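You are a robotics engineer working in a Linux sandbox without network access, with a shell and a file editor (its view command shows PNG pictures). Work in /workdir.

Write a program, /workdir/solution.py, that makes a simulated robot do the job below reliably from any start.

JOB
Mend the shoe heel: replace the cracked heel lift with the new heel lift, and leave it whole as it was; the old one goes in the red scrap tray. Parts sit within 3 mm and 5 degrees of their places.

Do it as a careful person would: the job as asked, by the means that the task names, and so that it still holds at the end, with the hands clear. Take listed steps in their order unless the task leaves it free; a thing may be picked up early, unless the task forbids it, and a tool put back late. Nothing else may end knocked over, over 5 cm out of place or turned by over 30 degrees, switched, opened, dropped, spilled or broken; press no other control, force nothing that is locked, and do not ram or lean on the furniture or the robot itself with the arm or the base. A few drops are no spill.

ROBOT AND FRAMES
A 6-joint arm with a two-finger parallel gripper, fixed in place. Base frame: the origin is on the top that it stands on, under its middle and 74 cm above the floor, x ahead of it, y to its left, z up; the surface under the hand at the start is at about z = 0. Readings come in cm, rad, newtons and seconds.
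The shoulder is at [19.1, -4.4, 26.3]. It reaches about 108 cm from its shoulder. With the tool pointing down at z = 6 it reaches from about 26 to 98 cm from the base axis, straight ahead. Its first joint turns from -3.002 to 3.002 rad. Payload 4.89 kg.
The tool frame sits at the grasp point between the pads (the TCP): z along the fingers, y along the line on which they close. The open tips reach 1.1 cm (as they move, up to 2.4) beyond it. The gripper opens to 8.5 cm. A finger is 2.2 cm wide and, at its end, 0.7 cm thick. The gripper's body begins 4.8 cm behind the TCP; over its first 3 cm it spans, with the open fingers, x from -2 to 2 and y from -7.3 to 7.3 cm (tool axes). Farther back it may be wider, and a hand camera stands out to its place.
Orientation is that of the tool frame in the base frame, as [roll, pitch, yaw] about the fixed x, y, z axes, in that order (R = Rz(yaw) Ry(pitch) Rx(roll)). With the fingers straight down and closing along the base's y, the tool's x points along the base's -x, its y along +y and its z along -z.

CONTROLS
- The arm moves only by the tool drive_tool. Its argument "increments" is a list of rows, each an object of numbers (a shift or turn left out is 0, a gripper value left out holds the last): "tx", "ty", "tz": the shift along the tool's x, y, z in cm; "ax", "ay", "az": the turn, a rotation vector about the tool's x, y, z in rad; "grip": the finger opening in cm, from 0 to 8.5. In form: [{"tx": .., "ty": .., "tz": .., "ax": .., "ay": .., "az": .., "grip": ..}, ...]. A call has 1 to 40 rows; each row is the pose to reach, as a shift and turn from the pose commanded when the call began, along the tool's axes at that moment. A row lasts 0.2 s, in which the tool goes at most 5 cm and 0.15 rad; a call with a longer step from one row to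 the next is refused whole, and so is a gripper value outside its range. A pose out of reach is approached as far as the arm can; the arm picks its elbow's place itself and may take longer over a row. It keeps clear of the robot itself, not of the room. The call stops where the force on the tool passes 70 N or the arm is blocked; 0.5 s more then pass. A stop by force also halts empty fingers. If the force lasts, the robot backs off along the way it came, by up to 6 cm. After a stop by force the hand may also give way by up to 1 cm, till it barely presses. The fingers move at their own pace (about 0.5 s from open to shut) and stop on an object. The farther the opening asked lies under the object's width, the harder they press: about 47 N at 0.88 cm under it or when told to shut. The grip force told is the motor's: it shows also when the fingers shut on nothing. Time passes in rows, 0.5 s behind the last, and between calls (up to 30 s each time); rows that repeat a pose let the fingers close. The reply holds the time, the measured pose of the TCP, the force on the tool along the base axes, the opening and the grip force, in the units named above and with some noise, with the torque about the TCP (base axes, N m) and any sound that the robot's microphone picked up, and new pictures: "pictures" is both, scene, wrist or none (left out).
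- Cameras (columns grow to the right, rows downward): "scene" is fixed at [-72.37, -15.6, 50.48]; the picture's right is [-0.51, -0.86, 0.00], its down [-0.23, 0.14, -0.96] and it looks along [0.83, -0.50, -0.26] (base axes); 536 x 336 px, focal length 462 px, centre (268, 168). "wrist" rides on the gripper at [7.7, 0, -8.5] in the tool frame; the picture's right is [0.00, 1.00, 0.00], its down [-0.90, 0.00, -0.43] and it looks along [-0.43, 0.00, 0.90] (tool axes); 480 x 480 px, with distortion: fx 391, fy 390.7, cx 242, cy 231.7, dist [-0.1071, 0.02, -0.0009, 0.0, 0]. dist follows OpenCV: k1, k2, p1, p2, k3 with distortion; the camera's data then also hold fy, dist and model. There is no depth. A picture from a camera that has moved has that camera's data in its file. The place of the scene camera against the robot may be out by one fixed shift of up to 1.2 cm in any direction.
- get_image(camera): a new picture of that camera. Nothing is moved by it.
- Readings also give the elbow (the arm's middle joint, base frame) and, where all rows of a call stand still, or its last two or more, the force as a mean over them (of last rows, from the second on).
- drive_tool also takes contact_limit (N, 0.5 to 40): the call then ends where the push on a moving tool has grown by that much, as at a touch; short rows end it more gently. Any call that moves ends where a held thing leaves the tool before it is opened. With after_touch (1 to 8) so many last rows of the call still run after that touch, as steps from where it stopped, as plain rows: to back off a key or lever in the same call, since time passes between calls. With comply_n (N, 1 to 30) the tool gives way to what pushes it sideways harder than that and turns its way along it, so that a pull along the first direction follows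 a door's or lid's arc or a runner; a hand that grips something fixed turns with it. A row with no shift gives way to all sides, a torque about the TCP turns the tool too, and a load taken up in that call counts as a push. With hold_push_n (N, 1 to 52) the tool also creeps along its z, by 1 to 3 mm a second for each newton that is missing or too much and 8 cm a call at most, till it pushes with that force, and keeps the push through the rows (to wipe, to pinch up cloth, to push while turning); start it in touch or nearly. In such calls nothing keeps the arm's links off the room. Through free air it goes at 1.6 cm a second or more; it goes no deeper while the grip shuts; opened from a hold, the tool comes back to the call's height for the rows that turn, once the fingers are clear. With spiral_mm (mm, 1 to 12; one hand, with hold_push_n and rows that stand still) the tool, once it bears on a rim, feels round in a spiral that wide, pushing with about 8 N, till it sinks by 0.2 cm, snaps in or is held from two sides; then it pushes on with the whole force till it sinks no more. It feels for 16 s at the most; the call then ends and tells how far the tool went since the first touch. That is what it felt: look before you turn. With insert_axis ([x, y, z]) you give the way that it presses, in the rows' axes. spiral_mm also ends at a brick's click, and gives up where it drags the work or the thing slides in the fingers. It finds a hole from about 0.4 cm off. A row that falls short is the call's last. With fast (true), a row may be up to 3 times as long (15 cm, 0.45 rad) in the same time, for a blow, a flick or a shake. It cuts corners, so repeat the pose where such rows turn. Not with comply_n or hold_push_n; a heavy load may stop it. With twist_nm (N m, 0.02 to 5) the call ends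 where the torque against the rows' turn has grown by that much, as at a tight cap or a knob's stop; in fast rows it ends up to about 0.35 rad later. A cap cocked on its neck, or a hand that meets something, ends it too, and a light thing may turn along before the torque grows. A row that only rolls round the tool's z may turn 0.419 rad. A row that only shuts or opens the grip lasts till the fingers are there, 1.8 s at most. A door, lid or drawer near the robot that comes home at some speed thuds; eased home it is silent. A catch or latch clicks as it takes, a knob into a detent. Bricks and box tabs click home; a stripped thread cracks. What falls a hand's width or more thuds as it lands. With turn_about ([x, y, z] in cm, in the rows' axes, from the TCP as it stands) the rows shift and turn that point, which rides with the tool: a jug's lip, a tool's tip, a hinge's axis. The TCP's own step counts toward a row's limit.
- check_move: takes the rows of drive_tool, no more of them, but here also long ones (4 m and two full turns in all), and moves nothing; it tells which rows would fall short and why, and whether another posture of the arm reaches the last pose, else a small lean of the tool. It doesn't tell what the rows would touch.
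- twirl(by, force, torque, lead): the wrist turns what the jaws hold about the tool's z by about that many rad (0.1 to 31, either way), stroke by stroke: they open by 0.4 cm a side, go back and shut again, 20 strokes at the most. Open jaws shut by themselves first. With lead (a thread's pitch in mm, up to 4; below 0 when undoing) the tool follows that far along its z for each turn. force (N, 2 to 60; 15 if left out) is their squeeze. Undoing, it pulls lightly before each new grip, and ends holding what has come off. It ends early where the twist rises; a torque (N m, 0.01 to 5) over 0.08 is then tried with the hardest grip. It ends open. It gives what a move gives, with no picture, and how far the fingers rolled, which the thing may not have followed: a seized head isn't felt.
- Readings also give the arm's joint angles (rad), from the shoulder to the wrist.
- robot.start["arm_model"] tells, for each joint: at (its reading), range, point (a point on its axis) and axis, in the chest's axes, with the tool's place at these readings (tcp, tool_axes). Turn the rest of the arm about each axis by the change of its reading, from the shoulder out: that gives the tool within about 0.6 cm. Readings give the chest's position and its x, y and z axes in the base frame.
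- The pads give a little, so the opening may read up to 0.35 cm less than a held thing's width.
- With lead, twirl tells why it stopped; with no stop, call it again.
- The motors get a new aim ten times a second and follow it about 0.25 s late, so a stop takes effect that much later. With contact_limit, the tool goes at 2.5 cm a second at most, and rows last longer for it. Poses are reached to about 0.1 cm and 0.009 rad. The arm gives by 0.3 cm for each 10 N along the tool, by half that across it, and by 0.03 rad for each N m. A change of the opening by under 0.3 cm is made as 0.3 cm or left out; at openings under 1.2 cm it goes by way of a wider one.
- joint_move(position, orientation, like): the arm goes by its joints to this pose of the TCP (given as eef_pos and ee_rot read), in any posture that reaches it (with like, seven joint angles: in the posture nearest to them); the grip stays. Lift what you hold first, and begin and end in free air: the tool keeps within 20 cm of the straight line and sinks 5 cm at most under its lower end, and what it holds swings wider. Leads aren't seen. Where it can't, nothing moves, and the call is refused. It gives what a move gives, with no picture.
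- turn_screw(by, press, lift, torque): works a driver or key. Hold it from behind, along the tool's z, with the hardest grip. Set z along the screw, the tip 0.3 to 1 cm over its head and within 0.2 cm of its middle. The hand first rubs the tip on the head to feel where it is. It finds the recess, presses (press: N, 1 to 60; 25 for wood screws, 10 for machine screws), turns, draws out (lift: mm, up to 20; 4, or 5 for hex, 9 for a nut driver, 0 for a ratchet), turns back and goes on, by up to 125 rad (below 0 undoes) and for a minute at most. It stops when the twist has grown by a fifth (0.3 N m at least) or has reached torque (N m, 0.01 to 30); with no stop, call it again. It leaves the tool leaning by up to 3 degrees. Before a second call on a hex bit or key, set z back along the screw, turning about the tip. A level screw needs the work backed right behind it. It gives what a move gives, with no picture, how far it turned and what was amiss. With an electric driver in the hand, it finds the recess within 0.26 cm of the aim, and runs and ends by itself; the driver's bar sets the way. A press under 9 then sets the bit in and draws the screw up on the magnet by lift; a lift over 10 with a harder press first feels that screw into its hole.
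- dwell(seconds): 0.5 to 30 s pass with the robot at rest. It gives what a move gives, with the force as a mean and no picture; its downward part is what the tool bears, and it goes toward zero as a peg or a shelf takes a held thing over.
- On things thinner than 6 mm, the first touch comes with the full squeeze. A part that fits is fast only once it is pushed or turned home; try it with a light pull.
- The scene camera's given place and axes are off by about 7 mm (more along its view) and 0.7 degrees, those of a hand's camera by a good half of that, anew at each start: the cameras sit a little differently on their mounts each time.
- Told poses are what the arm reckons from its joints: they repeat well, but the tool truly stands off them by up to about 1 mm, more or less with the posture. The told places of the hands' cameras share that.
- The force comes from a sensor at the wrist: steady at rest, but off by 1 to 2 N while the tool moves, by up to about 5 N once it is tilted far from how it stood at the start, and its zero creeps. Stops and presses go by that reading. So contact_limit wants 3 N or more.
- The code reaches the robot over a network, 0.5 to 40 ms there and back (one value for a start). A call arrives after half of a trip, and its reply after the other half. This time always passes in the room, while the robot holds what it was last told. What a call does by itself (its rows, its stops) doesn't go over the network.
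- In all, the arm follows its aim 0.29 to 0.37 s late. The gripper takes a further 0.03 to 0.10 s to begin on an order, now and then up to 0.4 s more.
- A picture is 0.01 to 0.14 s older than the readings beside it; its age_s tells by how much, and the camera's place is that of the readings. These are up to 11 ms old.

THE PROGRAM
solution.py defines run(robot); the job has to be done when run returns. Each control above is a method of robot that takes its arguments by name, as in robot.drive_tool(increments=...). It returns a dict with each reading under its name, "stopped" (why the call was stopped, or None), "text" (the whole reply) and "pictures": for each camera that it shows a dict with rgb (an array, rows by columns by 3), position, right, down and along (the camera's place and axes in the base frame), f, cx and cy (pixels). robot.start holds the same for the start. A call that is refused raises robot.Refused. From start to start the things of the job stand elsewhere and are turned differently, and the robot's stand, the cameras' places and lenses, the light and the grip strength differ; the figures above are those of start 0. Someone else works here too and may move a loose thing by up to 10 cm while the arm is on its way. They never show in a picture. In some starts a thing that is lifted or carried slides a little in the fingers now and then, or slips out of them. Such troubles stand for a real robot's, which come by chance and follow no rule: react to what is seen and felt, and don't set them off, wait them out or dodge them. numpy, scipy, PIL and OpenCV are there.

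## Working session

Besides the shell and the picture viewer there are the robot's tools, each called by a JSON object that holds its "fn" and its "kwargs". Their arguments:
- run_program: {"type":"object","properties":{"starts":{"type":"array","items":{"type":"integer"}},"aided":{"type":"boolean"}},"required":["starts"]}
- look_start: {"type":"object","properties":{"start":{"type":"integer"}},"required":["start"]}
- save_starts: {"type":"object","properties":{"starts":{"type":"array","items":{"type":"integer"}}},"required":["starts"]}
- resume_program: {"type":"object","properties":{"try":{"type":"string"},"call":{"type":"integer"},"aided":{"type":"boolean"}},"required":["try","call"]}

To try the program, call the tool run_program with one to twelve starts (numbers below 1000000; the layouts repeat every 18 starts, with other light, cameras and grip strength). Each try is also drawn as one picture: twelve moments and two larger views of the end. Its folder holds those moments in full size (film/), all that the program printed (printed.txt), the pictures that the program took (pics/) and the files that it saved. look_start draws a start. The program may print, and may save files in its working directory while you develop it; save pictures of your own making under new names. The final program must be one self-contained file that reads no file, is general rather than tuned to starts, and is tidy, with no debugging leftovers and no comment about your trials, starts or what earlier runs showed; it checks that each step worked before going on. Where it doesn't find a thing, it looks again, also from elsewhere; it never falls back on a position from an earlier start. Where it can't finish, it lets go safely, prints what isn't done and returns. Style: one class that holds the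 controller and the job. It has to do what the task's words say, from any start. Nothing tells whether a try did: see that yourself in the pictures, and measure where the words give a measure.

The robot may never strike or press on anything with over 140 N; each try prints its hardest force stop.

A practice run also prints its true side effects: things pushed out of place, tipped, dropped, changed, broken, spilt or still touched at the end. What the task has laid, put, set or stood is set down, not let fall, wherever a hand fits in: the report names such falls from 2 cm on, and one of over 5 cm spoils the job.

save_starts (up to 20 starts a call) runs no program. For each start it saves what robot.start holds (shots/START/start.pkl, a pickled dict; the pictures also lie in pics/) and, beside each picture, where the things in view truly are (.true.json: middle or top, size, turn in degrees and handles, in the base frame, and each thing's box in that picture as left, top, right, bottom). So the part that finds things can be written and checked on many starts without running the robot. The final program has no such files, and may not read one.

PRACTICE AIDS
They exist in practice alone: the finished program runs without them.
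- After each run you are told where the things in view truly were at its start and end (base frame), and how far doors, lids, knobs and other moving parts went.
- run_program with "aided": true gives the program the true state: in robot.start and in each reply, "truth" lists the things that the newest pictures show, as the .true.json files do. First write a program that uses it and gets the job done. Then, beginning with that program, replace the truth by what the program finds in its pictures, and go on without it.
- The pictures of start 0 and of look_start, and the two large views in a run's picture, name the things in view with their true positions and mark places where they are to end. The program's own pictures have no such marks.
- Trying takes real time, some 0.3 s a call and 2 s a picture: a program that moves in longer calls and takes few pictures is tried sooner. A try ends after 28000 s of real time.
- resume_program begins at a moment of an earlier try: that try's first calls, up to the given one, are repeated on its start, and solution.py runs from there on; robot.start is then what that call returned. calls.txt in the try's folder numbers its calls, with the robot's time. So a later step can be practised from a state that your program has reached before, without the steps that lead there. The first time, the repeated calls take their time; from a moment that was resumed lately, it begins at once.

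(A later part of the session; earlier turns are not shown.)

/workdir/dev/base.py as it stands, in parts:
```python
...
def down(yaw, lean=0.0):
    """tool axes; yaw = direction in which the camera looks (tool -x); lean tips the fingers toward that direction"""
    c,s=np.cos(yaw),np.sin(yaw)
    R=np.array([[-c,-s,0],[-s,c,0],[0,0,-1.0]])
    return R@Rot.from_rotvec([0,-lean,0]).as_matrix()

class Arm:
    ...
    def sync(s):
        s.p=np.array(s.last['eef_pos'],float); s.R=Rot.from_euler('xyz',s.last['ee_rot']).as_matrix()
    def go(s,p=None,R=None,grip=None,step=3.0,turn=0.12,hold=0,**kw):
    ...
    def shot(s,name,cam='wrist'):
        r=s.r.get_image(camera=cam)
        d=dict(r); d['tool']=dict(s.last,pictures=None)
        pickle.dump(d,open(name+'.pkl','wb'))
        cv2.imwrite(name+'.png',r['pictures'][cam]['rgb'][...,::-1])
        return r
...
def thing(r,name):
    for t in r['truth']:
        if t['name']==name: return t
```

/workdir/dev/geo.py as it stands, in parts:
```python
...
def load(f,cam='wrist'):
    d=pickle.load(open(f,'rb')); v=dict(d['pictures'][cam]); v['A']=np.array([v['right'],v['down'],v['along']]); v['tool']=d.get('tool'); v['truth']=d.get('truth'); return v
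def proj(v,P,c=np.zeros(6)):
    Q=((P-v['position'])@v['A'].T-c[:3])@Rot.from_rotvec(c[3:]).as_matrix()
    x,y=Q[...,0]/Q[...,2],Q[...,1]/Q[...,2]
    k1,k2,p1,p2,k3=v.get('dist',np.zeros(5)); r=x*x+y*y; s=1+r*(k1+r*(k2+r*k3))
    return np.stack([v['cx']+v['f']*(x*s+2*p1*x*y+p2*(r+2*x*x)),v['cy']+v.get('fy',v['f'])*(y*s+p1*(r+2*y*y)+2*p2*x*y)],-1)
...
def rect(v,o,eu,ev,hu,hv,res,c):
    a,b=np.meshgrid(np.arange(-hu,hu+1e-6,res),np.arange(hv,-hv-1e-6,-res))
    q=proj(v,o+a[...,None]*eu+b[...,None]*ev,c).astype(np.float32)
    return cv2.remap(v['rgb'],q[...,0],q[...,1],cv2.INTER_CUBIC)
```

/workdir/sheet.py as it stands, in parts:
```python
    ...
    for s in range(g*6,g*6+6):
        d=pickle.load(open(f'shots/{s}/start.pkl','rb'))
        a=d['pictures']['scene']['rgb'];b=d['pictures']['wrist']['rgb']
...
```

View /workdir/view/a.png

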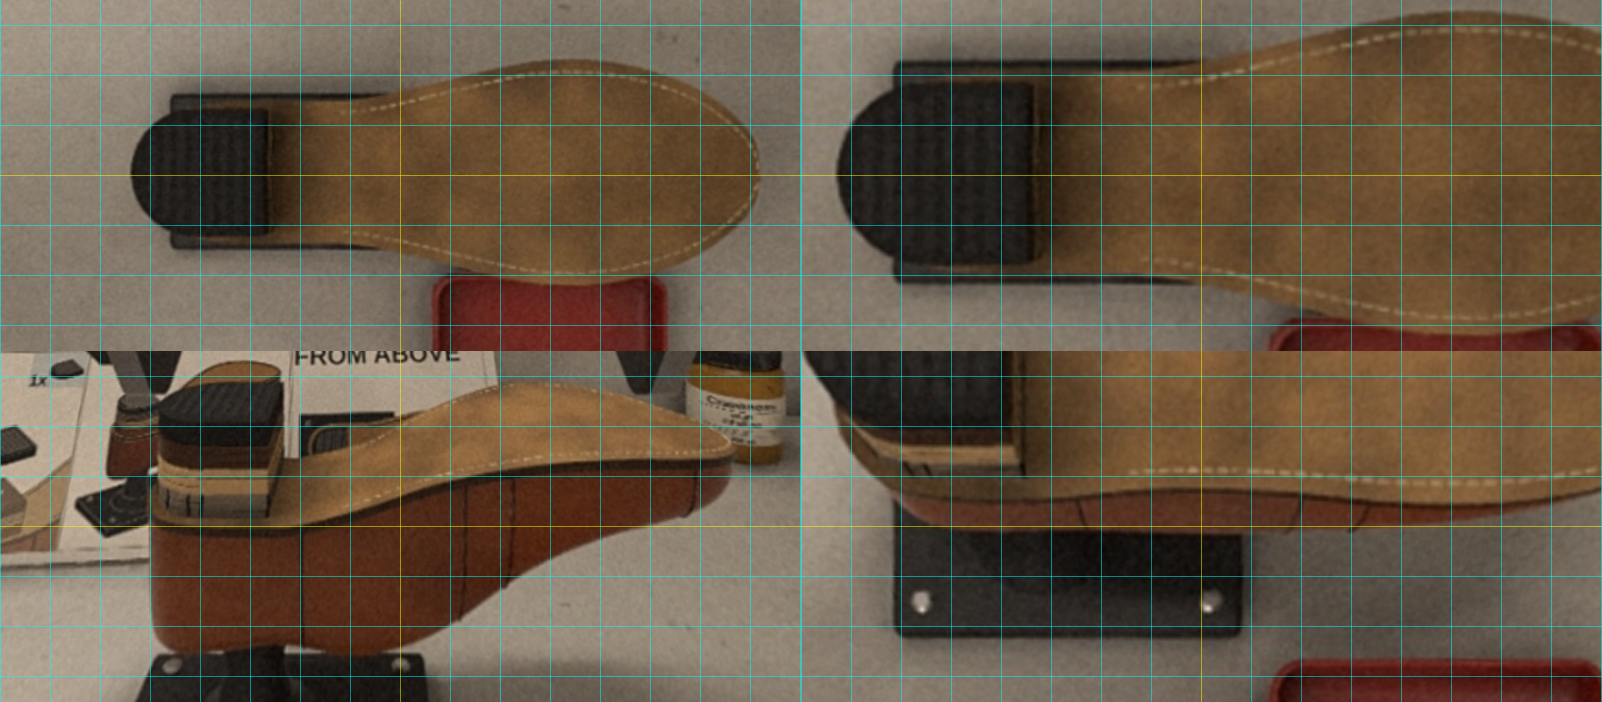

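```bash
cd /workdir; cat dev/base.py > solution.py; cat >> solution.py <<'E'

def run(robot):
    a=Arm(robot)
    t=thing(robot.start,'black rubber heel tip'); c=np.array(t['centre']); yaw=np.radians(t['yaw'])
    u=np.array([np.cos(yaw),np.sin(yaw),0]); v=np.array([-u[1],u[0],0]); z=np.array([0,0,1.])
    tz=c[2]-15.3
    o=c*[1,1,0]+tz*z+0.7*u
    r=robot.check_move(increments=[dict(tx=-70)]); print({k:x for k,x in r.items()})
    r=robot.check_move(increments=[dict(tx=-3)]); print({k:x for k,x in r.items()})
    r=robot.check_move(increments=[dict(az=2.0),dict(az=4.0)]); print({k:x for k,x in r.items()})
    def sh(tag):
        l=a.last; q=np.array(l['eef_pos'])-o; F=np.array(l['wrist_force'])
        print(tag,'at %.2f %.2f %.2f'%(q@u,q@v,q[2]),'F %.1f %.1f %.1f'%(F@u,F@v,F[2]),l['gripper_width'],l['grasp_force'],(l['stopped'] or '')[15:50],[x for x in l['text'].split('\n') if 'heard' in x])
    def fine(p,log=False):
        a.sync(); a.go(p,down(yaw))
        for i in range(3):
            e=p-np.array(a.last['eef_pos'])
            if log: print('  err',e.round(2))
            if abs(e).max()<0.025: break
            a.sync(); a.go(p,down(yaw))
    a.go(o+30*z,down(yaw),grip=6.4)
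    g=o+(15.8-0.75+2.13)*z
    fine(g+2*z,True); fine(g,True); a.go(grip=0,hold=3); sh('grip')
    a.go(g+2.5*z,step=0.2); sh('pulled'); a.shot('tip')
    for du,dv in ((0,0),(0.15,0)):
        fine(g+1.5*z+du*u+dv*v); a.go(a.p-2.0*z,step=0.1,contact_limit=5); sh('touch')
        for k in range(6):
            a.go(a.p-0.2*z,step=0.1); sh('push')
        a.go(a.p+3.5*z,step=0.2); sh('pulled')
    spot=o-14*v
    a.go(o+22*z); a.go(spot+22*z); a.go(spot+3.5*z); a.go(spot+1.5*z,step=0.2,contact_limit=4); a.go(grip=6.4,hold=3); a.go(spot+22*z); a.go(o+22*z)
    g=g-z
    fine(g+2*z); fine(g); a.go(grip=0,hold=3); sh('grip')
    for du,dv in ((0,0),(0.1,0),(0.2,0),(0.3,0),(0,0.1),(0,0.2),(0,0.3),(-0.2,0)):
        fine(g+1.5*z); fine(g+1.5*z+du*u+dv*v); a.go(a.p-2.0*z,step=0.1,contact_limit=8); sh('ins %s %s'%(du,dv))
        a.go(a.p+1.5*z,step=0.3)
    r=a.shot('end'); print(r['truth'])
E
```

```text
(no output)
```

{"fn": "run_program", "kwargs": {"starts": [2], "aided": true}}

```text
start 2: the program ran to its end; ended at 157 s after 132 calls; force stops 0; side effects: heel dark is still touched; picture: runs/007_start2/film.png
truly, at the start (base frame, cm): new heel lift middle [46.1, -35.2, 0.5], turned 81.0 degrees; pale heel lift middle [64.9, -28.3, 13.3], turned -45.0 degrees; dark heel lift middle [64.9, -28.3, 14.3], turned -45.0 degrees; black rubber heel tip middle [64.9, -28.3, 15.3], turned -45.0 degrees; cracked heel lift middle [64.9, -28.3, 12.3], turned -45.0 degrees; heel scrap top [69.6, -47.8, 0.4], turned -45.0 degrees
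truly, at the end (base frame, cm): new heel lift middle [46.1, -35.2, 0.5], turned 81.0 degrees; pale heel lift middle [64.9, -28.3, 13.3], turned -45.0 degrees; dark heel lift middle [64.8, -28.1, 17.3], turned -45.0 degrees; black rubber heel tip middle [55.1, -38.3, 0.5], turned -45.0 degrees; cracked heel lift middle [64.9, -28.3, 12.3], turned -45.0 degrees; heel scrap top [69.6, -47.8, 0.4], turned -45.0 degrees; leaflet middle [78.1, -8.6, 13.3], turned -40.0 degrees; red scrap tray middle [69.6, -47.8, 1.2], turned -45.0 degrees; type board middle [38.5, -4.0, 0.6], turned -45.0 degrees

pulled at -0.04 0.01 19.62 F 0.6 0.2 -1.5 4.99 43.4  []
touch at 0.05 0.01 17.34 F -1.3 -0.2 0.1 4.99 43.5 16: the force on the tool changed b []
push at 0.06 0.01 17.33 F -6.6 0.0 5.1 4.99 44.0  []
push at 0.06 0.01 17.32 F -8.1 -0.6 9.3 4.99 43.8  []
push at 0.06 0.01 17.30 F -9.5 -0.8 13.4 4.99 43.8  []
push at 0.07 0.02 17.29 F -9.9 -1.1 15.8 4.99 44.1  []
push at 0.06 0.01 17.29 F -8.8 0.1 19.7 4.99 44.0  []
push at 0.08 0.04 17.28 F -10.0 0.4 23.7 4.99 43.5  []
pulled at 0.21 0.00 19.62 F -0.4 0.4 -1.1 4.99 44.0  []
grip at 0.00 0.01 16.19 F -0.2 0.4 -0.3 4.99 43.3  []
ins 0 0 at 0.02 0.03 16.21 F 0.1 0.1 1.2 4.99 43.6 21: the force on the tool changed b []
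ins 0.1 0 at 0.05 0.00 16.19 F -1.0 0.3 1.1 4.99 43.9 19: the force on the tool changed b []
ins 0.2 0 at 0.25 0.07 17.67 F 0.4 -0.1 0.5 4.99 43.6 6: the force on the tool changed by []
ins 0.3 0 at 0.30 -0.00 17.69 F 0.1 -0.1 0.3 4.99 43.4 5: the force on the tool changed by []
ins 0 0.1 at 0.05 0.07 16.21 F 0.4 -0.1 0.8 4.99 43.7 20: the force on the tool changed b []
ins 0 0.2 at 0.01 0.21 17.67 F 0.2 -0.8 0.5 4.99 43.2 5: the force on the tool changed by []
ins 0 0.3 at 0.07 0.25 17.68 F -0.5 0.2 0.3 4.99 43.9 5: the force on the tool changed by []
ins -0.2 0 at -0.17 -0.01 17.67 F 0.6 -0.1 -0.1 4.99 44.0 5: the force on the tool changed by []
[{'name': 'new heel lift', 'centre': [46.1, -35.2, 0.5], 'size': [5.2, 5.0, 1.0], 'yaw': 81.0, 'tilt': 0, 'foot_top_z': [0.0, 1.0]}, {'name': 'pale heel lift', 'centre': [64.9, -28.3, 13.3], 'size': [5.2, 5.0, 1.0], 'yaw': -45.0, 'tilt': 0, 'foot_top_z': [12.8, 13.8]}, {'name': 'dark heel lift', 'centre': [64.8, -28.1, 17.3], 'size': [5.2, 5.0, 1.0], 'yaw': -45.0, 'tilt': 0, 'foot_top_z': [16.7, 17.8]}, {'name': 'black rubber heel tip', 'centre': [55.1, -38.3, 0.5], 'size': [5.2, 5.0, 1.0], 'yaw': -45.0, 'tilt': 0, 'foot_top_z': [0.0, 1.0]}, {'name': 'cracked heel lift', 'centre': [64.9, -28.3, 12.3], 'size': [5.2, 5.0, 1.0], 'yaw': -45.0, 'tilt': 0, 'foot_top_z': [11.8, 12.8]}, {'name': 'heel scrap', 'top': [69.6, -47.8, 0.4], 'size': [12.4, 8.9], 'yaw': -45.0}, {'name': 'leaflet', 'centre': [78.1, -8.6, 13.3], 'size': [42.0, 19.3, 26.5], 'yaw': -40.0, 'tilt': 0, 'foot_top_z': [0.0, 26.5]}, {'name': 'red scrap tray', 'centre': [69.6, -47.8, 1.2], 'size': [13.0, 9.5, 2.4], 'yaw': -45.0, 'tilt': 0, 'foot_top_z': [0.0, 2.4]}, {'name': 'type board', 'centre': [38.5, -4.0, 0.6], 'size': [12.8, 23.6, 1.2], 'yaw': -45.0, 'tilt': 0, 'foot_top_z':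 [0.0, 1.2]}]
```

```bash
cd /workdir; cut -c1-600 runs/007_start2/printed.txt | head -32
```

```text
{'stopped': None, 'text': 'would fall short: row 1 (row 1: joint 3 at its end (1 is at the shoulder); short by 18.0 cm and 0.0 rad; no clear posture reaches the last pose from here)', 'would fall short': 'row 1 (row 1: joint 3 at its end (1 is at the shoulder); short by 18.0 cm and 0.0 rad; no clear posture reaches the last pose from here)', 'truth': [{'name': 'new heel lift', 'centre': [46.1, -35.2, 0.5], 'size': [5.2, 5.0, 1.0], 'yaw': 81.0, 'tilt': 0, 'foot_top_z': [0.0, 1.0]}, {'name': 'pale heel lift', 'centre': [64.9, -28.3, 13.3], 'size': [5.2, 5.0, 1.0], 'yaw': -45.0, 'tilt': 0, 'foot_
{'stopped': None, 'text': 'every row is in reach', 'every row is in reach': '', 'truth': [{'name': 'new heel lift', 'centre': [46.1, -35.2, 0.5], 'size': [5.2, 5.0, 1.0], 'yaw': 81.0, 'tilt': 0, 'foot_top_z': [0.0, 1.0]}, {'name': 'pale heel lift', 'centre': [64.9, -28.3, 13.3], 'size': [5.2, 5.0, 1.0], 'yaw': -45.0, 'tilt': 0, 'foot_top_z': [12.8, 13.8]}, {'name': 'dark heel lift', 'centre': [64.9, -28.3, 14.3], 'size': [5.2, 5.0, 1.0], 'yaw': -45.0, 'tilt': 0, 'foot_top_z': [13.8, 14.8]}, {'name': 'black rubber heel tip', 'centre': [64.9, -28.3, 15.3], 'size': [5.2, 5.0, 1.0], 'yaw': -45.0, 
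{'stopped': None, 'text': 'every row is in reach', 'every row is in reach': '', 'truth': [{'name': 'new heel lift', 'centre': [46.1, -35.2, 0.5], 'size': [5.2, 5.0, 1.0], 'yaw': 81.0, 'tilt': 0, 'foot_top_z': [0.0, 1.0]}, {'name': 'pale heel lift', 'centre': [64.9, -28.3, 13.3], 'size': [5.2, 5.0, 1.0], 'yaw': -45.0, 'tilt': 0, 'foot_top_z': [12.8, 13.8]}, {'name': 'dark heel lift', 'centre': [64.9, -28.3, 14.3], 'size': [5.2, 5.0, 1.0], 'yaw': -45.0, 'tilt': 0, 'foot_top_z': [13.8, 14.8]}, {'name': 'black rubber heel tip', 'centre': [64.9, -28.3, 15.3], 'size': [5.2, 5.0, 1.0], 'yaw': -45.0, 
  err [-0.07  0.02  0.  ]
  err [ 0.02 -0.02  0.  ]
  err [-0.02  0.04  0.03]
  err [-0.06  0.06 -0.01]
  err [ 0.04 -0.07  0.02]
grip at 0.01 0.02 17.22 F -0.4 -0.1 0.1 4.99 44.1  []
pulled at 0.05 -0.03 19.67 F -0.5 -0.2 -1.2 4.99 44.0  ['heard: pop']
touch at 0.05 0.00 17.35 F 0.1 -0.1 0.4 4.99 43.4 19: the force on the tool changed b []
push at 0.07 0.01 17.34 F -0.5 -0.5 4.1 4.99 43.7  []
push at 0.06 -0.00 17.34 F 0.0 0.3 8.3 4.99 43.4  []
push at 0.08 0.01 17.33 F -1.2 0.2 12.6 4.99 44.1  []
push at 0.08 0.01 17.33 F -2.3 0.4 16.7 4.99 43.4  []
push at 0.08 0.02 17.32 F -3.7 0.1 21.2 4.99 44.4  []
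push at 0.06 0.03 17.29 F -5.0 0.1 25.1 4.99 43.8  []
pulled at -0.04 0.01 19.62 F 0.6 0.2 -1.5 4.99 43.4  []
touch at 0.05 0.01 17.34 F -1.3 -0.2 0.1 4.99 43.5 16: the force on the tool changed b []
push at 0.06 0.01 17.33 F -6.6 0.0 5.1 4.99 44.0  []
push at 0.06 0.01 17.32 F -8.1 -0.6 9.3 4.99 43.8  []
push at 0.06 0.01 17.30 F -9.5 -0.8 13.4 4.99 43.8  []
push at 0.07 0.02 17.29 F -9.9 -1.1 15.8 4.99 44.1  []
push at 0.06 0.01 17.29 F -8.8 0.1 19.7 4.99 44.0  []
push at 0.08 0.04 17.28 F -10.0 0.4 23.7 4.99 43.5  []
pulled at 0.21 0.00 19.62 F -0.4 0.4 -1.1 4.99 44.0  []
grip at 0.00 0.01 16.19 F -0.2 0.4 -0.3 4.99 43.3  []
ins 0 0 at 0.02 0.03 16.21 F 0.1 0.1 1.2 4.99 43.6 21: the force on the tool changed b []
ins 0.1 0 at 0.05 0.00 16.19 F -1.0 0.3 1.1 4.99 43.9 19: the force on the tool changed b []
ins 0.2 0 at 0.25 0.07 17.67 F 0.4 -0.1 0.5 4.99 43.6 6: the force on the tool changed by []
ins 0.3 0 at 0.30 -0.00 17.69 F 0.1 -0.1 0.3 4.99 43.4 5: the force on the tool changed by []
ins 0 0.1 at 0.05 0.07 16.21 F 0.4 -0.1 0.8 4.99 43.7 20: the force on the tool changed b []
```

```bash
cd /workdir; python3 - <<'E'
s=open('solution.py').read()
i=s.index("    r=robot.check_move(increments=[dict(tx=-70)])"); j=s.index("    def sh(tag)")
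s=s[:i]+s[j:]
i=s.index("    a.go(o+30*z,down(yaw),grip=6.4)")
s=s[:i]+'''    a.go(o+30*z,down(yaw),grip=6.4)
    g=o+(15.8-0.75+2.13)*z
    a.go(g+2*z); sh('arrive')
    for i in range(3):
        a.last=robot.dwell(seconds=0.5); sh('dwell')
    for d in (0,0,0.03,0.03,0.03,0.03,-0.03,-0.03,-0.03,-0.03):
        a.go(a.p+d*u); sh('u %s'%d)
    for i in range(5):
        a.go(a.p-0.2*z); sh('down')
    fine(g); a.go(grip=0,hold=3); sh('grip')
    a.go(g+2.5*z,step=0.2); sh('pulled')
    fine(g+1.5*z); a.go(a.p-2.0*z,step=0.1,contact_limit=5); sh('touch')
    for k in range(6):
        a.go(a.p-0.4*z,step=0.1); sh('push')
        if a.last['wrist_force'][2]>52: break
    a.go(a.p+5.5*z,step=0.2); sh('pulled')
    spot=o-14*v
    a.go(o+22*z); a.go(spot+22*z); a.go(spot+3.5*z); a.go(spot+1.5*z,step=0.2,contact_limit=4); a.go(grip=6.4,hold=3); a.go(spot+22*z); a.go(o+22*z)
    g=g-z
    fine(g+2*z); fine(g); a.go(grip=0,hold=3); sh('grip')
    for du,dv in ((0.2,0),(0,0.25),(-0.25,-0.2)):
        fine(g+1.8*z); fine(g+1.8*z+du*u+dv*v); a.go(a.p-2.0*z,step=0.1,contact_limit=5); sh('ins %s %s'%(du,dv))
        a.last=robot.drive_tool(increments=[{}]*3,hold_push_n=8,spiral_mm=4); sh('spiral'); print(a.last['time_s'],a.last['text'].split('\\n')[-3:]); a.sync()
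        a.go(a.p+0.3*z); sh('after')
    r=a.shot('end')
'''
open('solution.py','w').write(s)
E
```

```text
(no output)
```

{"fn": "run_program", "kwargs": {"starts": [2], "aided": true}}

```text
start 2: the program ran to its end; ended at 110 s after 83 calls; force stops 0; side effects: heel dark is still touched; picture: runs/008_start2/film.png
truly, at the start (base frame, cm): new heel lift middle [46.1, -35.2, 0.5], turned 81.0 degrees; pale heel lift middle [64.9, -28.3, 13.3], turned -45.0 degrees; dark heel lift middle [64.9, -28.3, 14.3], turned -45.0 degrees; black rubber heel tip middle [64.9, -28.3, 15.3], turned -45.0 degrees; cracked heel lift middle [64.9, -28.3, 12.3], turned -45.0 degrees; heel scrap top [69.6, -47.8, 0.4], turned -45.0 degrees
truly, at the end (base frame, cm): new heel lift middle [46.1, -35.2, 0.5], turned 81.0 degrees; pale heel lift middle [64.9, -28.3, 13.3], turned -45.0 degrees; dark heel lift middle [64.9, -28.2, 14.6], turned -45.0 degrees; black rubber heel tip middle [54.9, -38.1, 0.5], turned -45.0 degrees; cracked heel lift middle [64.9, -28.3, 12.3], turned -45.0 degrees; heel scrap top [69.6, -47.8, 0.4], turned -45.0 degrees; leaflet middle [78.1, -8.6, 13.3], turned -40.0 degrees; red scrap tray middle [69.6, -47.8, 1.2], turned -45.0 degrees; type board middle [38.5, -4.0, 0.6], turned -45.0 degrees
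0 F -0.1 0.4 0.2 6.44 0.1  []
u -0.03 at 0.00 -0.02 19.20 F -0.1 0.4 0.3 6.44 0.1  []
u -0.03 at 0.00 -0.02 19.20 F -0.1 0.4 0.1 6.44 0.1  []
down at 0.00 -0.02 18.98 F 0.1 0.1 -0.2 6.44 0.0  []
down at 0.01 -0.01 18.79 F -0.1 0.6 0.2 6.44 0.1  []
down at 0.01 -0.01 18.58 F -0.1 0.7 0.3 6.44 0.0  []
down at -0.01 -0.01 18.38 F 0.1 0.2 -0.1 6.44 0.1  []
down at 0.00 -0.01 18.15 F -0.4 0.3 0.3 6.44 0.0  []
grip at 0.01 0.01 17.20 F -0.1 0.2 0.1 4.99 43.5  []
pulled at -0.04 -0.01 19.72 F 0.5 0.2 -0.7 4.99 43.8  ['heard: pop']
touch at -0.01 0.07 17.34 F -0.0 -0.1 0.7 4.99 43.2 17: the force on the tool changed b []
push at 0.03 0.08 17.32 F -1.6 -0.8 8.7 4.99 43.7  []
push at 0.06 0.06 17.31 F -4.7 -1.6 17.8 4.99 43.6  []
push at 0.06 0.05 17.26 F -7.4 -1.6 24.0 4.99 43.9  []
push at 0.01 0.04 17.14 F -9.1 -1.9 31.4 4.99 43.3  ['heard: snap']
push at 0.04 0.05 17.01 F -10.2 -1.8 37.1 4.99 43.5  []
push at 0.11 0.04 16.76 F -7.6 -2.2 38.7 4.99 44.2  []
pulled at 0.00 0.05 20.41 F 0.4 -0.4 -1.9 4.99 43.2  ['heard: pop']
grip at 0.01 -0.04 16.17 F -0.4 0.1 0.2 4.99 43.6  []
ins 0.2 0 at 0.19 -0.03 17.67 F -0.1 -0.4 0.9 4.99 43.2 7: the force on the tool changed by []
spiral at 0.01 -0.03 16.16 F -0.1 0.8 1.1 4.99 43.5 3: it sank and bears again, or is h []
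81.9 ['chest position: [0.01, 0.01, 26.31]', 'chest axes: [[1.0, 0.0, 0.0], [0.0, 1.0, 0.0], [0.0, 0.0, 1.0]]', 'stopped in row 3: it sank and bears again, or is held from two sides; the commanded pose is now the measured one']
after at 0.02 -0.03 16.44 F -0.3 0.3 -0.5 4.99 43.2  []
ins 0 0.25 at -0.01 0.24 17.66 F 0.1 -0.1 0.3 4.99 44.0 7: the force on the tool changed by []
spiral at 0.01 0.06 16.16 F -0.0 -0.7 1.3 4.99 43.5 3: it sank and bears again, or is h []
94.7 ['chest position: [0.01, 0.01, 26.31]', 'chest axes: [[1.0, 0.0, 0.0], [0.0, 1.0, 0.0], [0.0, 0.0, 1.0]]', 'stopped in row 3: it sank and bears again, or is held from two sides; the commanded pose is now the measured one']
after at -0.01 0.06 16.45 F -0.1 -0.1 -0.3 4.99 43.4  []
ins -0.25 -0.2 at -0.30 -0.23 17.67 F 0.0 0.3 0.6 4.99 43.8 7: the force on the tool changed by []
spiral at -0.07 0.05 16.16 F 0.2 0.2 0.3 4.99 43.3 3: it sank and bears again, or is h []
109.5 ['chest position: [0.01, 0.01, 26.31]', 'chest axes: [[1.0, 0.0, 0.0], [0.0, 1.0, 0.0], [0.0, 0.0, 1.0]]', 'stopped in row 3: it sank and bears again, or is held from two sides; the commanded pose is now the measured one']
after at -0.08 0.03 16.42 F 0.4 0.2 -0.3 4.99 43.4  []
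```

```bash
cd /workdir; cut -c1-600 runs/008_start2/printed.txt | head -22; tail -12 runs/008_start2/calls.txt
```

```text
arrive at -0.01 -0.04 19.17 F 0.1 0.4 -0.3 6.44 0.0  []
dwell at 0.00 -0.04 19.21 F 0.0 0.7 -0.2 6.44 0.1  []
dwell at 0.00 -0.04 19.21 F 0.3 0.6 -0.3 6.44 0.1  []
dwell at 0.00 -0.04 19.21 F 0.2 0.5 -0.3 6.44 0.1  []
u 0 at 0.00 -0.04 19.21 F 0.1 0.4 -0.2 6.44 0.0  []
u 0 at 0.00 -0.04 19.21 F 0.3 0.4 0.0 6.44 0.0  []
u 0.03 at 0.00 -0.04 19.21 F 0.3 0.7 -0.1 6.44 0.0  []
u 0.03 at 0.00 -0.04 19.21 F 0.2 0.4 -0.3 6.44 0.1  []
u 0.03 at 0.13 -0.04 19.21 F -0.2 0.4 0.0 6.44 0.0  []
u 0.03 at 0.13 -0.04 19.20 F -0.1 0.5 -0.1 6.44 0.0  []
u -0.03 at 0.13 -0.04 19.20 F -0.3 0.7 -0.1 6.44 0.0  []
u -0.03 at 0.00 -0.02 19.20 F -0.1 0.4 0.2 6.44 0.1  []
u -0.03 at 0.00 -0.02 19.20 F -0.1 0.4 0.3 6.44 0.1  []
u -0.03 at 0.00 -0.02 19.20 F -0.1 0.4 0.1 6.44 0.1  []
down at 0.00 -0.02 18.98 F 0.1 0.1 -0.2 6.44 0.0  []
down at 0.01 -0.01 18.79 F -0.1 0.6 0.2 6.44 0.1  []
down at 0.01 -0.01 18.58 F -0.1 0.7 0.3 6.44 0.0  []
down at -0.01 -0.01 18.38 F 0.1 0.2 -0.1 6.44 0.1  []
down at 0.00 -0.01 18.15 F -0.4 0.3 0.3 6.44 0.0  []
grip at 0.01 0.01 17.20 F -0.1 0.2 0.1 4.99 43.5  []
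pulled at -0.04 -0.01 19.72 F 0.5 0.2 -0.7 4.99 43.8  ['heard: pop']
touch at -0.01 0.07 17.34 F -0.0 -0.1 0.7 4.99 43.2 17: the force on the tool changed b []
72 96.3 s drive_tool
73 97.1 s drive_tool
74 98.0 s drive_tool
75 98.8 s drive_tool
76 99.6 s drive_tool
77 100.4 s drive_tool
78 101.2 s drive_tool
79 102.1 s drive_tool
80 104.0 s drive_tool
81 109.5 s drive_tool
82 110.3 s drive_tool
83 110.3 s get_image
```

```bash
cd /workdir; cat > dev/m3.py <<'E'
import sys; sys.path.insert(0,'dev')
from geo import *
ims=[]
for s in (1,2,5,9,8,17,0,13):
    v=load(f'shots/{s}/start.pkl','scene'); d=pickle.load(open(f'shots/{s}/start.pkl','rb')); p=np.array(d['eef_pos'])
    dd=p-v['position']; az=np.arctan2(dd[1],dd[0]); eu=np.array([np.sin(az),-np.cos(az),0])
    im=np.clip(rect(v,p+[0,0,10],eu,np.array([0,0,1.]),12,14,0.06,np.zeros(6))*1.7,0,255).astype(np.uint8)
    H,W=im.shape[:2]
    for k in np.arange(-14,14.1,2):
        x=int(round(W//2+k/.06)); yy=int(round(H//2+k/.06))
        if 0<=x<W: im[:,x]=im[:,x]*.6+((0,100,100) if k else (100,0,0))
        if 0<=yy<H: im[yy]=im[yy]*.6+((0,100,100) if k!=10 else (100,0,0))
    cv2.putText(im,'%d right=(%.2f,%.2f)'%(s,eu[0],eu[1]),(3,H-8),0,.6,(0,0,255),2)
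    ims.append(im)
cv2.imwrite('view/a.png',np.vstack([np.hstack(ims[:4]),np.hstack(ims[4:])])[...,::-1])
E
python3 dev/m3.py
```

```text
(no output)
```

View /workdir/view/a.png

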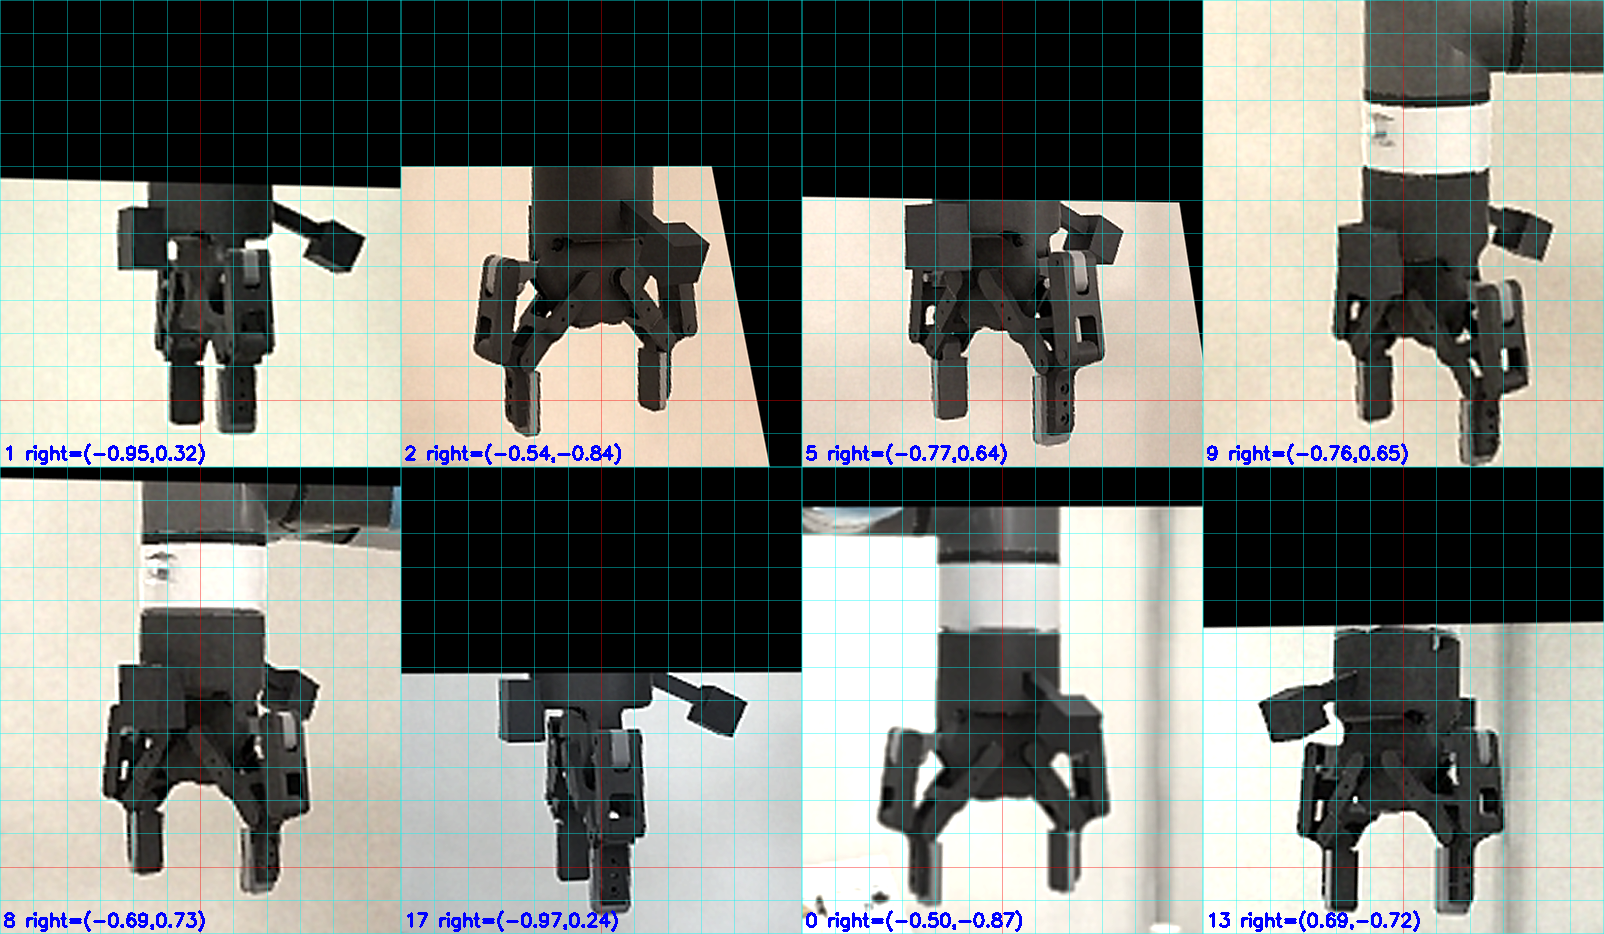

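```bash
cd /workdir; cat > dev/col.py <<'E'
import sys; sys.path.insert(0,'dev')
from geo import *
import json
def feats(rgb):
    L=np.log(cv2.GaussianBlur(rgb.astype(np.float32),(0,0),1.2)+8)
    f=np.dstack([L[...,0]-L[...,1],L[...,1]-L[...,2],L[...,1]])
    s=f[::4,::4].reshape(-1,3)
    s=s[(np.hypot(s[:,0],s[:,1])<0.3)]
    s=s[s[:,2]>np.percentile(s[:,2],45)]
    w=np.median(s,0)
    return f-w,w
def at(v,f,P):
    q=proj(v,np.array(P,float)); x,y=np.round(q).astype(int)
    H,W=f.shape[:2]
    if not(3<x<W-3 and 3<y<H-3): return '      -          '
    if H==480 and y>285 and abs(x-242)>110: return '      -          '
    return '%5.2f %5.2f %5.2f'%tuple(np.median(f[y-1:y+2,x-1:x+2].reshape(-1,3),0))
for cam in ('wrist','scene'):
  print(cam,'white | new | tray | sole | tip | upper')
  for s in range(18):
    v=load(f'shots/{s}/start.pkl',cam); f,w=feats(v['rgb'])
    g={x['name']:x for c in('scene','wrist') for x in json.load(open(f'shots/{s}/pics/000_{c}.true.json'))['things']}
    h=g['black rubber heel tip'];c=np.array(h['centre']);y=np.radians(h['yaw']);u=np.array([np.cos(y),np.sin(y),0])
    n=g['new heel lift']; yn=np.radians(n['yaw']); vn=np.array([-np.sin(yn),np.cos(yn),0])
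    print('%2d'%s,'%5.2f %5.2f %5.2f'%tuple(w),'|',at(v,f,np.array(n['centre'])+[0,0,.5]+1.2*vn),'|',at(v,f,g['heel scrap']['top']) if 'heel scrap' in g else ' '*17,'|',at(v,f,c+13*u),'|',at(v,f,c+[0,0,.5]),'|',at(v,f,c+3*u-[0,0,6]) if cam=='scene' else '')
d='runs/005_start0'
for n,pts in (('over0',[(230,260)]),('grip0',[(230,300)]),('put0',[(230,240)]),('over1',[(205,260)]),('held1',[(200,310)]),('put1',[(205,250)]),('over2',[(205,260)]),('grip2',[(195,310)]),('held3',[(195,310)]),('put3',[(215,270)]),('pins0',[(205,260),(235,420)])):
    f,w=feats(load(f'{d}/{n}.pkl')['rgb']); print(n,[f[y,x].round(2) for x,y in pts],end='; ')
E
python3 dev/col.py
```

```text
wrist white | new | tray | sole | tip | upper
 0  0.02  0.06  5.04 |  0.47  0.43 -0.85 |  0.87  0.06 -1.14 |       -           | -0.01 -0.03 -1.22 | 
 1  0.04  0.08  5.20 |  0.50  0.45 -0.76 |  0.67  0.03 -0.82 |  0.21  0.36 -0.20 |  0.01 -0.03 -1.10 | 
 2  0.08  0.11  5.03 |       -           |  0.90  0.09 -1.11 |       -           |       -           | 
 3  0.07  0.08  5.05 |       -           |                   |       -           |       -           | 
 4  0.03  0.09  5.14 |  0.49  0.43 -0.90 |  0.86  0.08 -1.10 |  0.21  0.37 -0.25 |       -           | 
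 5  0.04  0.06  5.19 |  0.50  0.48 -0.93 |       -           |       -           |       -           | 
 6  0.01  0.07  4.36 |       -           |  0.69  0.01 -0.79 |  0.23  0.34 -0.21 |       -           | 
 7  0.02  0.04  5.17 |       -           |       -           |       -           |       -           | 
 8 -0.01  0.03  5.05 |  0.49  0.46 -0.94 |       -           |       -           |       -           | 
 9  0.06  0.10  5.25 |  0.51  0.47 -0.91 |       -           |       -           |       -           | 
10  0.04  0.08  5.16 |       -           |  0.79  0.05 -0.91 |       -           |       -           | 
11  0.04  0.03  5.18 |       -           |       -           |       -           |       -           | 
12  0.04  0.05  5.26 |  0.48  0.41 -0.68 |  0.87  0.06 -0.98 |       -           |       -           | 
13  0.04  0.06  5.04 |  0.49  0.49 -0.89 |  0.74  0.03 -0.90 |       -           |       -           | 
14 -0.03  0.04  4.88 |  0.50  0.45 -0.89 |       -           |       -           |       -           | 
15  0.05  0.05  5.11 |  0.21  0.31 -1.32 |  0.62  0.01 -0.76 |  0.22  0.36 -0.23 |  0.02 -0.03 -1.16 | 
16  0.03 -0.01  5.19 |  0.49  0.44 -0.89 |  0.93  0.05 -1.16 |       -           |       -           | 
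17 -0.01 -0.01  5.16 |  0.49  0.40 -0.86 |  0.76  0.04 -1.04 |       -           |       -           | 
scene white | new | tray | sole | tip | upper
 0  0.02  0.04  5.16 |  0.38  0.28 -0.73 |  0.93  0.07 -1.14 |  0.19  0.30 -0.24 |  0.01  0.00 -0.46 |  0.48  0.33 -1.15
 1  0.02  0.08  5.13 |  0.13  0.06 -0.07 |  0.94  0.09 -1.04 |  0.18  0.32 -0.12 |  0.07  0.05 -0.82 |  0.28  0.28 -1.08
 2  0.10  0.11  4.93 |  0.45  0.39 -0.70 |  0.91  0.07 -1.03 |  0.21  0.34 -0.14 | -0.01 -0.04 -1.07 |  0.48  0.37 -1.06
 3  0.02  0.05  5.07 |  0.35  0.25 -0.68 |                   |  0.21  0.31 -0.27 |  0.11  0.12 -1.14 |  0.44  0.30 -1.15
 4  0.05  0.11  4.88 |  0.02  0.00 -0.07 |  0.96  0.09 -1.21 |  0.20  0.32 -0.26 |  0.01  0.00 -0.44 |  0.13  0.15 -0.76
 5  0.06  0.07  4.97 |  0.29  0.18 -0.54 |  0.94  0.09 -1.15 |  0.20  0.31 -0.23 |  0.21  0.28 -0.63 |  0.14  0.16 -0.69
 6  0.01  0.07  5.04 |  0.47  0.42 -0.86 |  0.84  0.06 -1.16 |  0.21  0.32 -0.34 | -0.00 -0.02 -1.37 |  0.55  0.43 -1.08
 7  0.03  0.08  5.00 |  0.48  0.41 -0.77 |  0.92  0.07 -1.08 |  0.21  0.32 -0.15 | -0.01 -0.06 -1.06 |  0.41  0.29 -1.09
 8  0.04  0.06  5.07 |  0.45  0.38 -0.83 |  0.84  0.04 -1.12 |  0.21  0.34 -0.27 | -0.00 -0.05 -1.23 |  0.47  0.34 -1.05
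 9  0.05  0.09  5.08 |  0.01 -0.01  0.01 |  0.94  0.07 -1.25 |  0.20  0.32 -0.34 | -0.00 -0.00 -0.40 |  0.13  0.25 -0.28
10  0.03  0.06  5.20 |  0.50  0.46 -0.81 |  0.89  0.07 -1.06 |  0.21  0.34 -0.20 | -0.01 -0.03 -1.04 |  0.53  0.36 -1.17
11 -0.03 -0.02  4.99 |  0.47  0.41 -0.91 |  0.93  0.07 -1.16 |  0.22  0.33 -0.26 | -0.01 -0.06 -1.15 |  0.16  0.18 -0.71
12  0.07  0.07  5.00 |  0.37  0.28 -0.57 |  0.92  0.07 -1.09 |  0.17  0.24 -0.28 |  0.21  0.28 -0.59 |  0.13  0.22 -0.36
13  0.00  0.05  5.06 | -0.01 -0.02  0.06 |  0.89  0.06 -1.41 |  0.01  0.01 -0.54 |  0.00  0.01 -0.39 |  0.11  0.17 -0.59
14  0.01  0.07  5.05 |  0.45  0.38 -0.85 |  0.79  0.04 -1.27 |  0.22  0.32 -0.29 |  0.04  0.02 -1.46 |  0.50  0.36 -1.00
15  0.06  0.09  5.00 |  0.48  0.41 -0.74 |  0.85  0.06 -0.98 |  0.21  0.33 -0.15 | -0.01 -0.02 -0.98 |  0.45  0.31 -1.05
16 -0.05 -0.03  5.06 | -0.01 -0.02  0.14 |  0.86  0.04 -1.33 | -0.00  0.00 -0.13 |  0.19  0.28 -0.19 |  0.24  0.15 -1.27
17 -0.02 -0.01  4.96 |  0.48  0.42 -0.81 |  0.92  0.07 -1.18 |  0.21  0.33 -0.27 | -0.02 -0.03 -1.13 |  0.37  0.30 -1.19
over0 [array([ 0.02, -0.03, -1.61], dtype=float32)]; grip0 [array([ 0.04, -0.03, -1.94], dtype=float32)]; put0 [array([ 0.03, -0.01, -1.52], dtype=float32)]; over1 [array([ 0.34,  0.27, -1.61], dtype=float32)]; held1 [array([ 0.35,  0.24, -2.01], dtype=float32)]; put1 [array([ 0.36,  0.28, -1.61], dtype=float32)]; over2 [array([ 0.16,  0.3 , -0.4 ], dtype=float32)]; grip2 [array([ 0.16,  0.33, -0.81], dtype=float32)]; held3 [array([ 0.17,  0.29, -0.72], dtype=float32)]; put3 [array([ 0.17,  0.31, -0.36], dtype=float32)]; pins0 [array([ 0.21,  0.33, -0.79], dtype=float32), array([ 0.21,  0.31, -0.56], dtype=float32)]; 
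```

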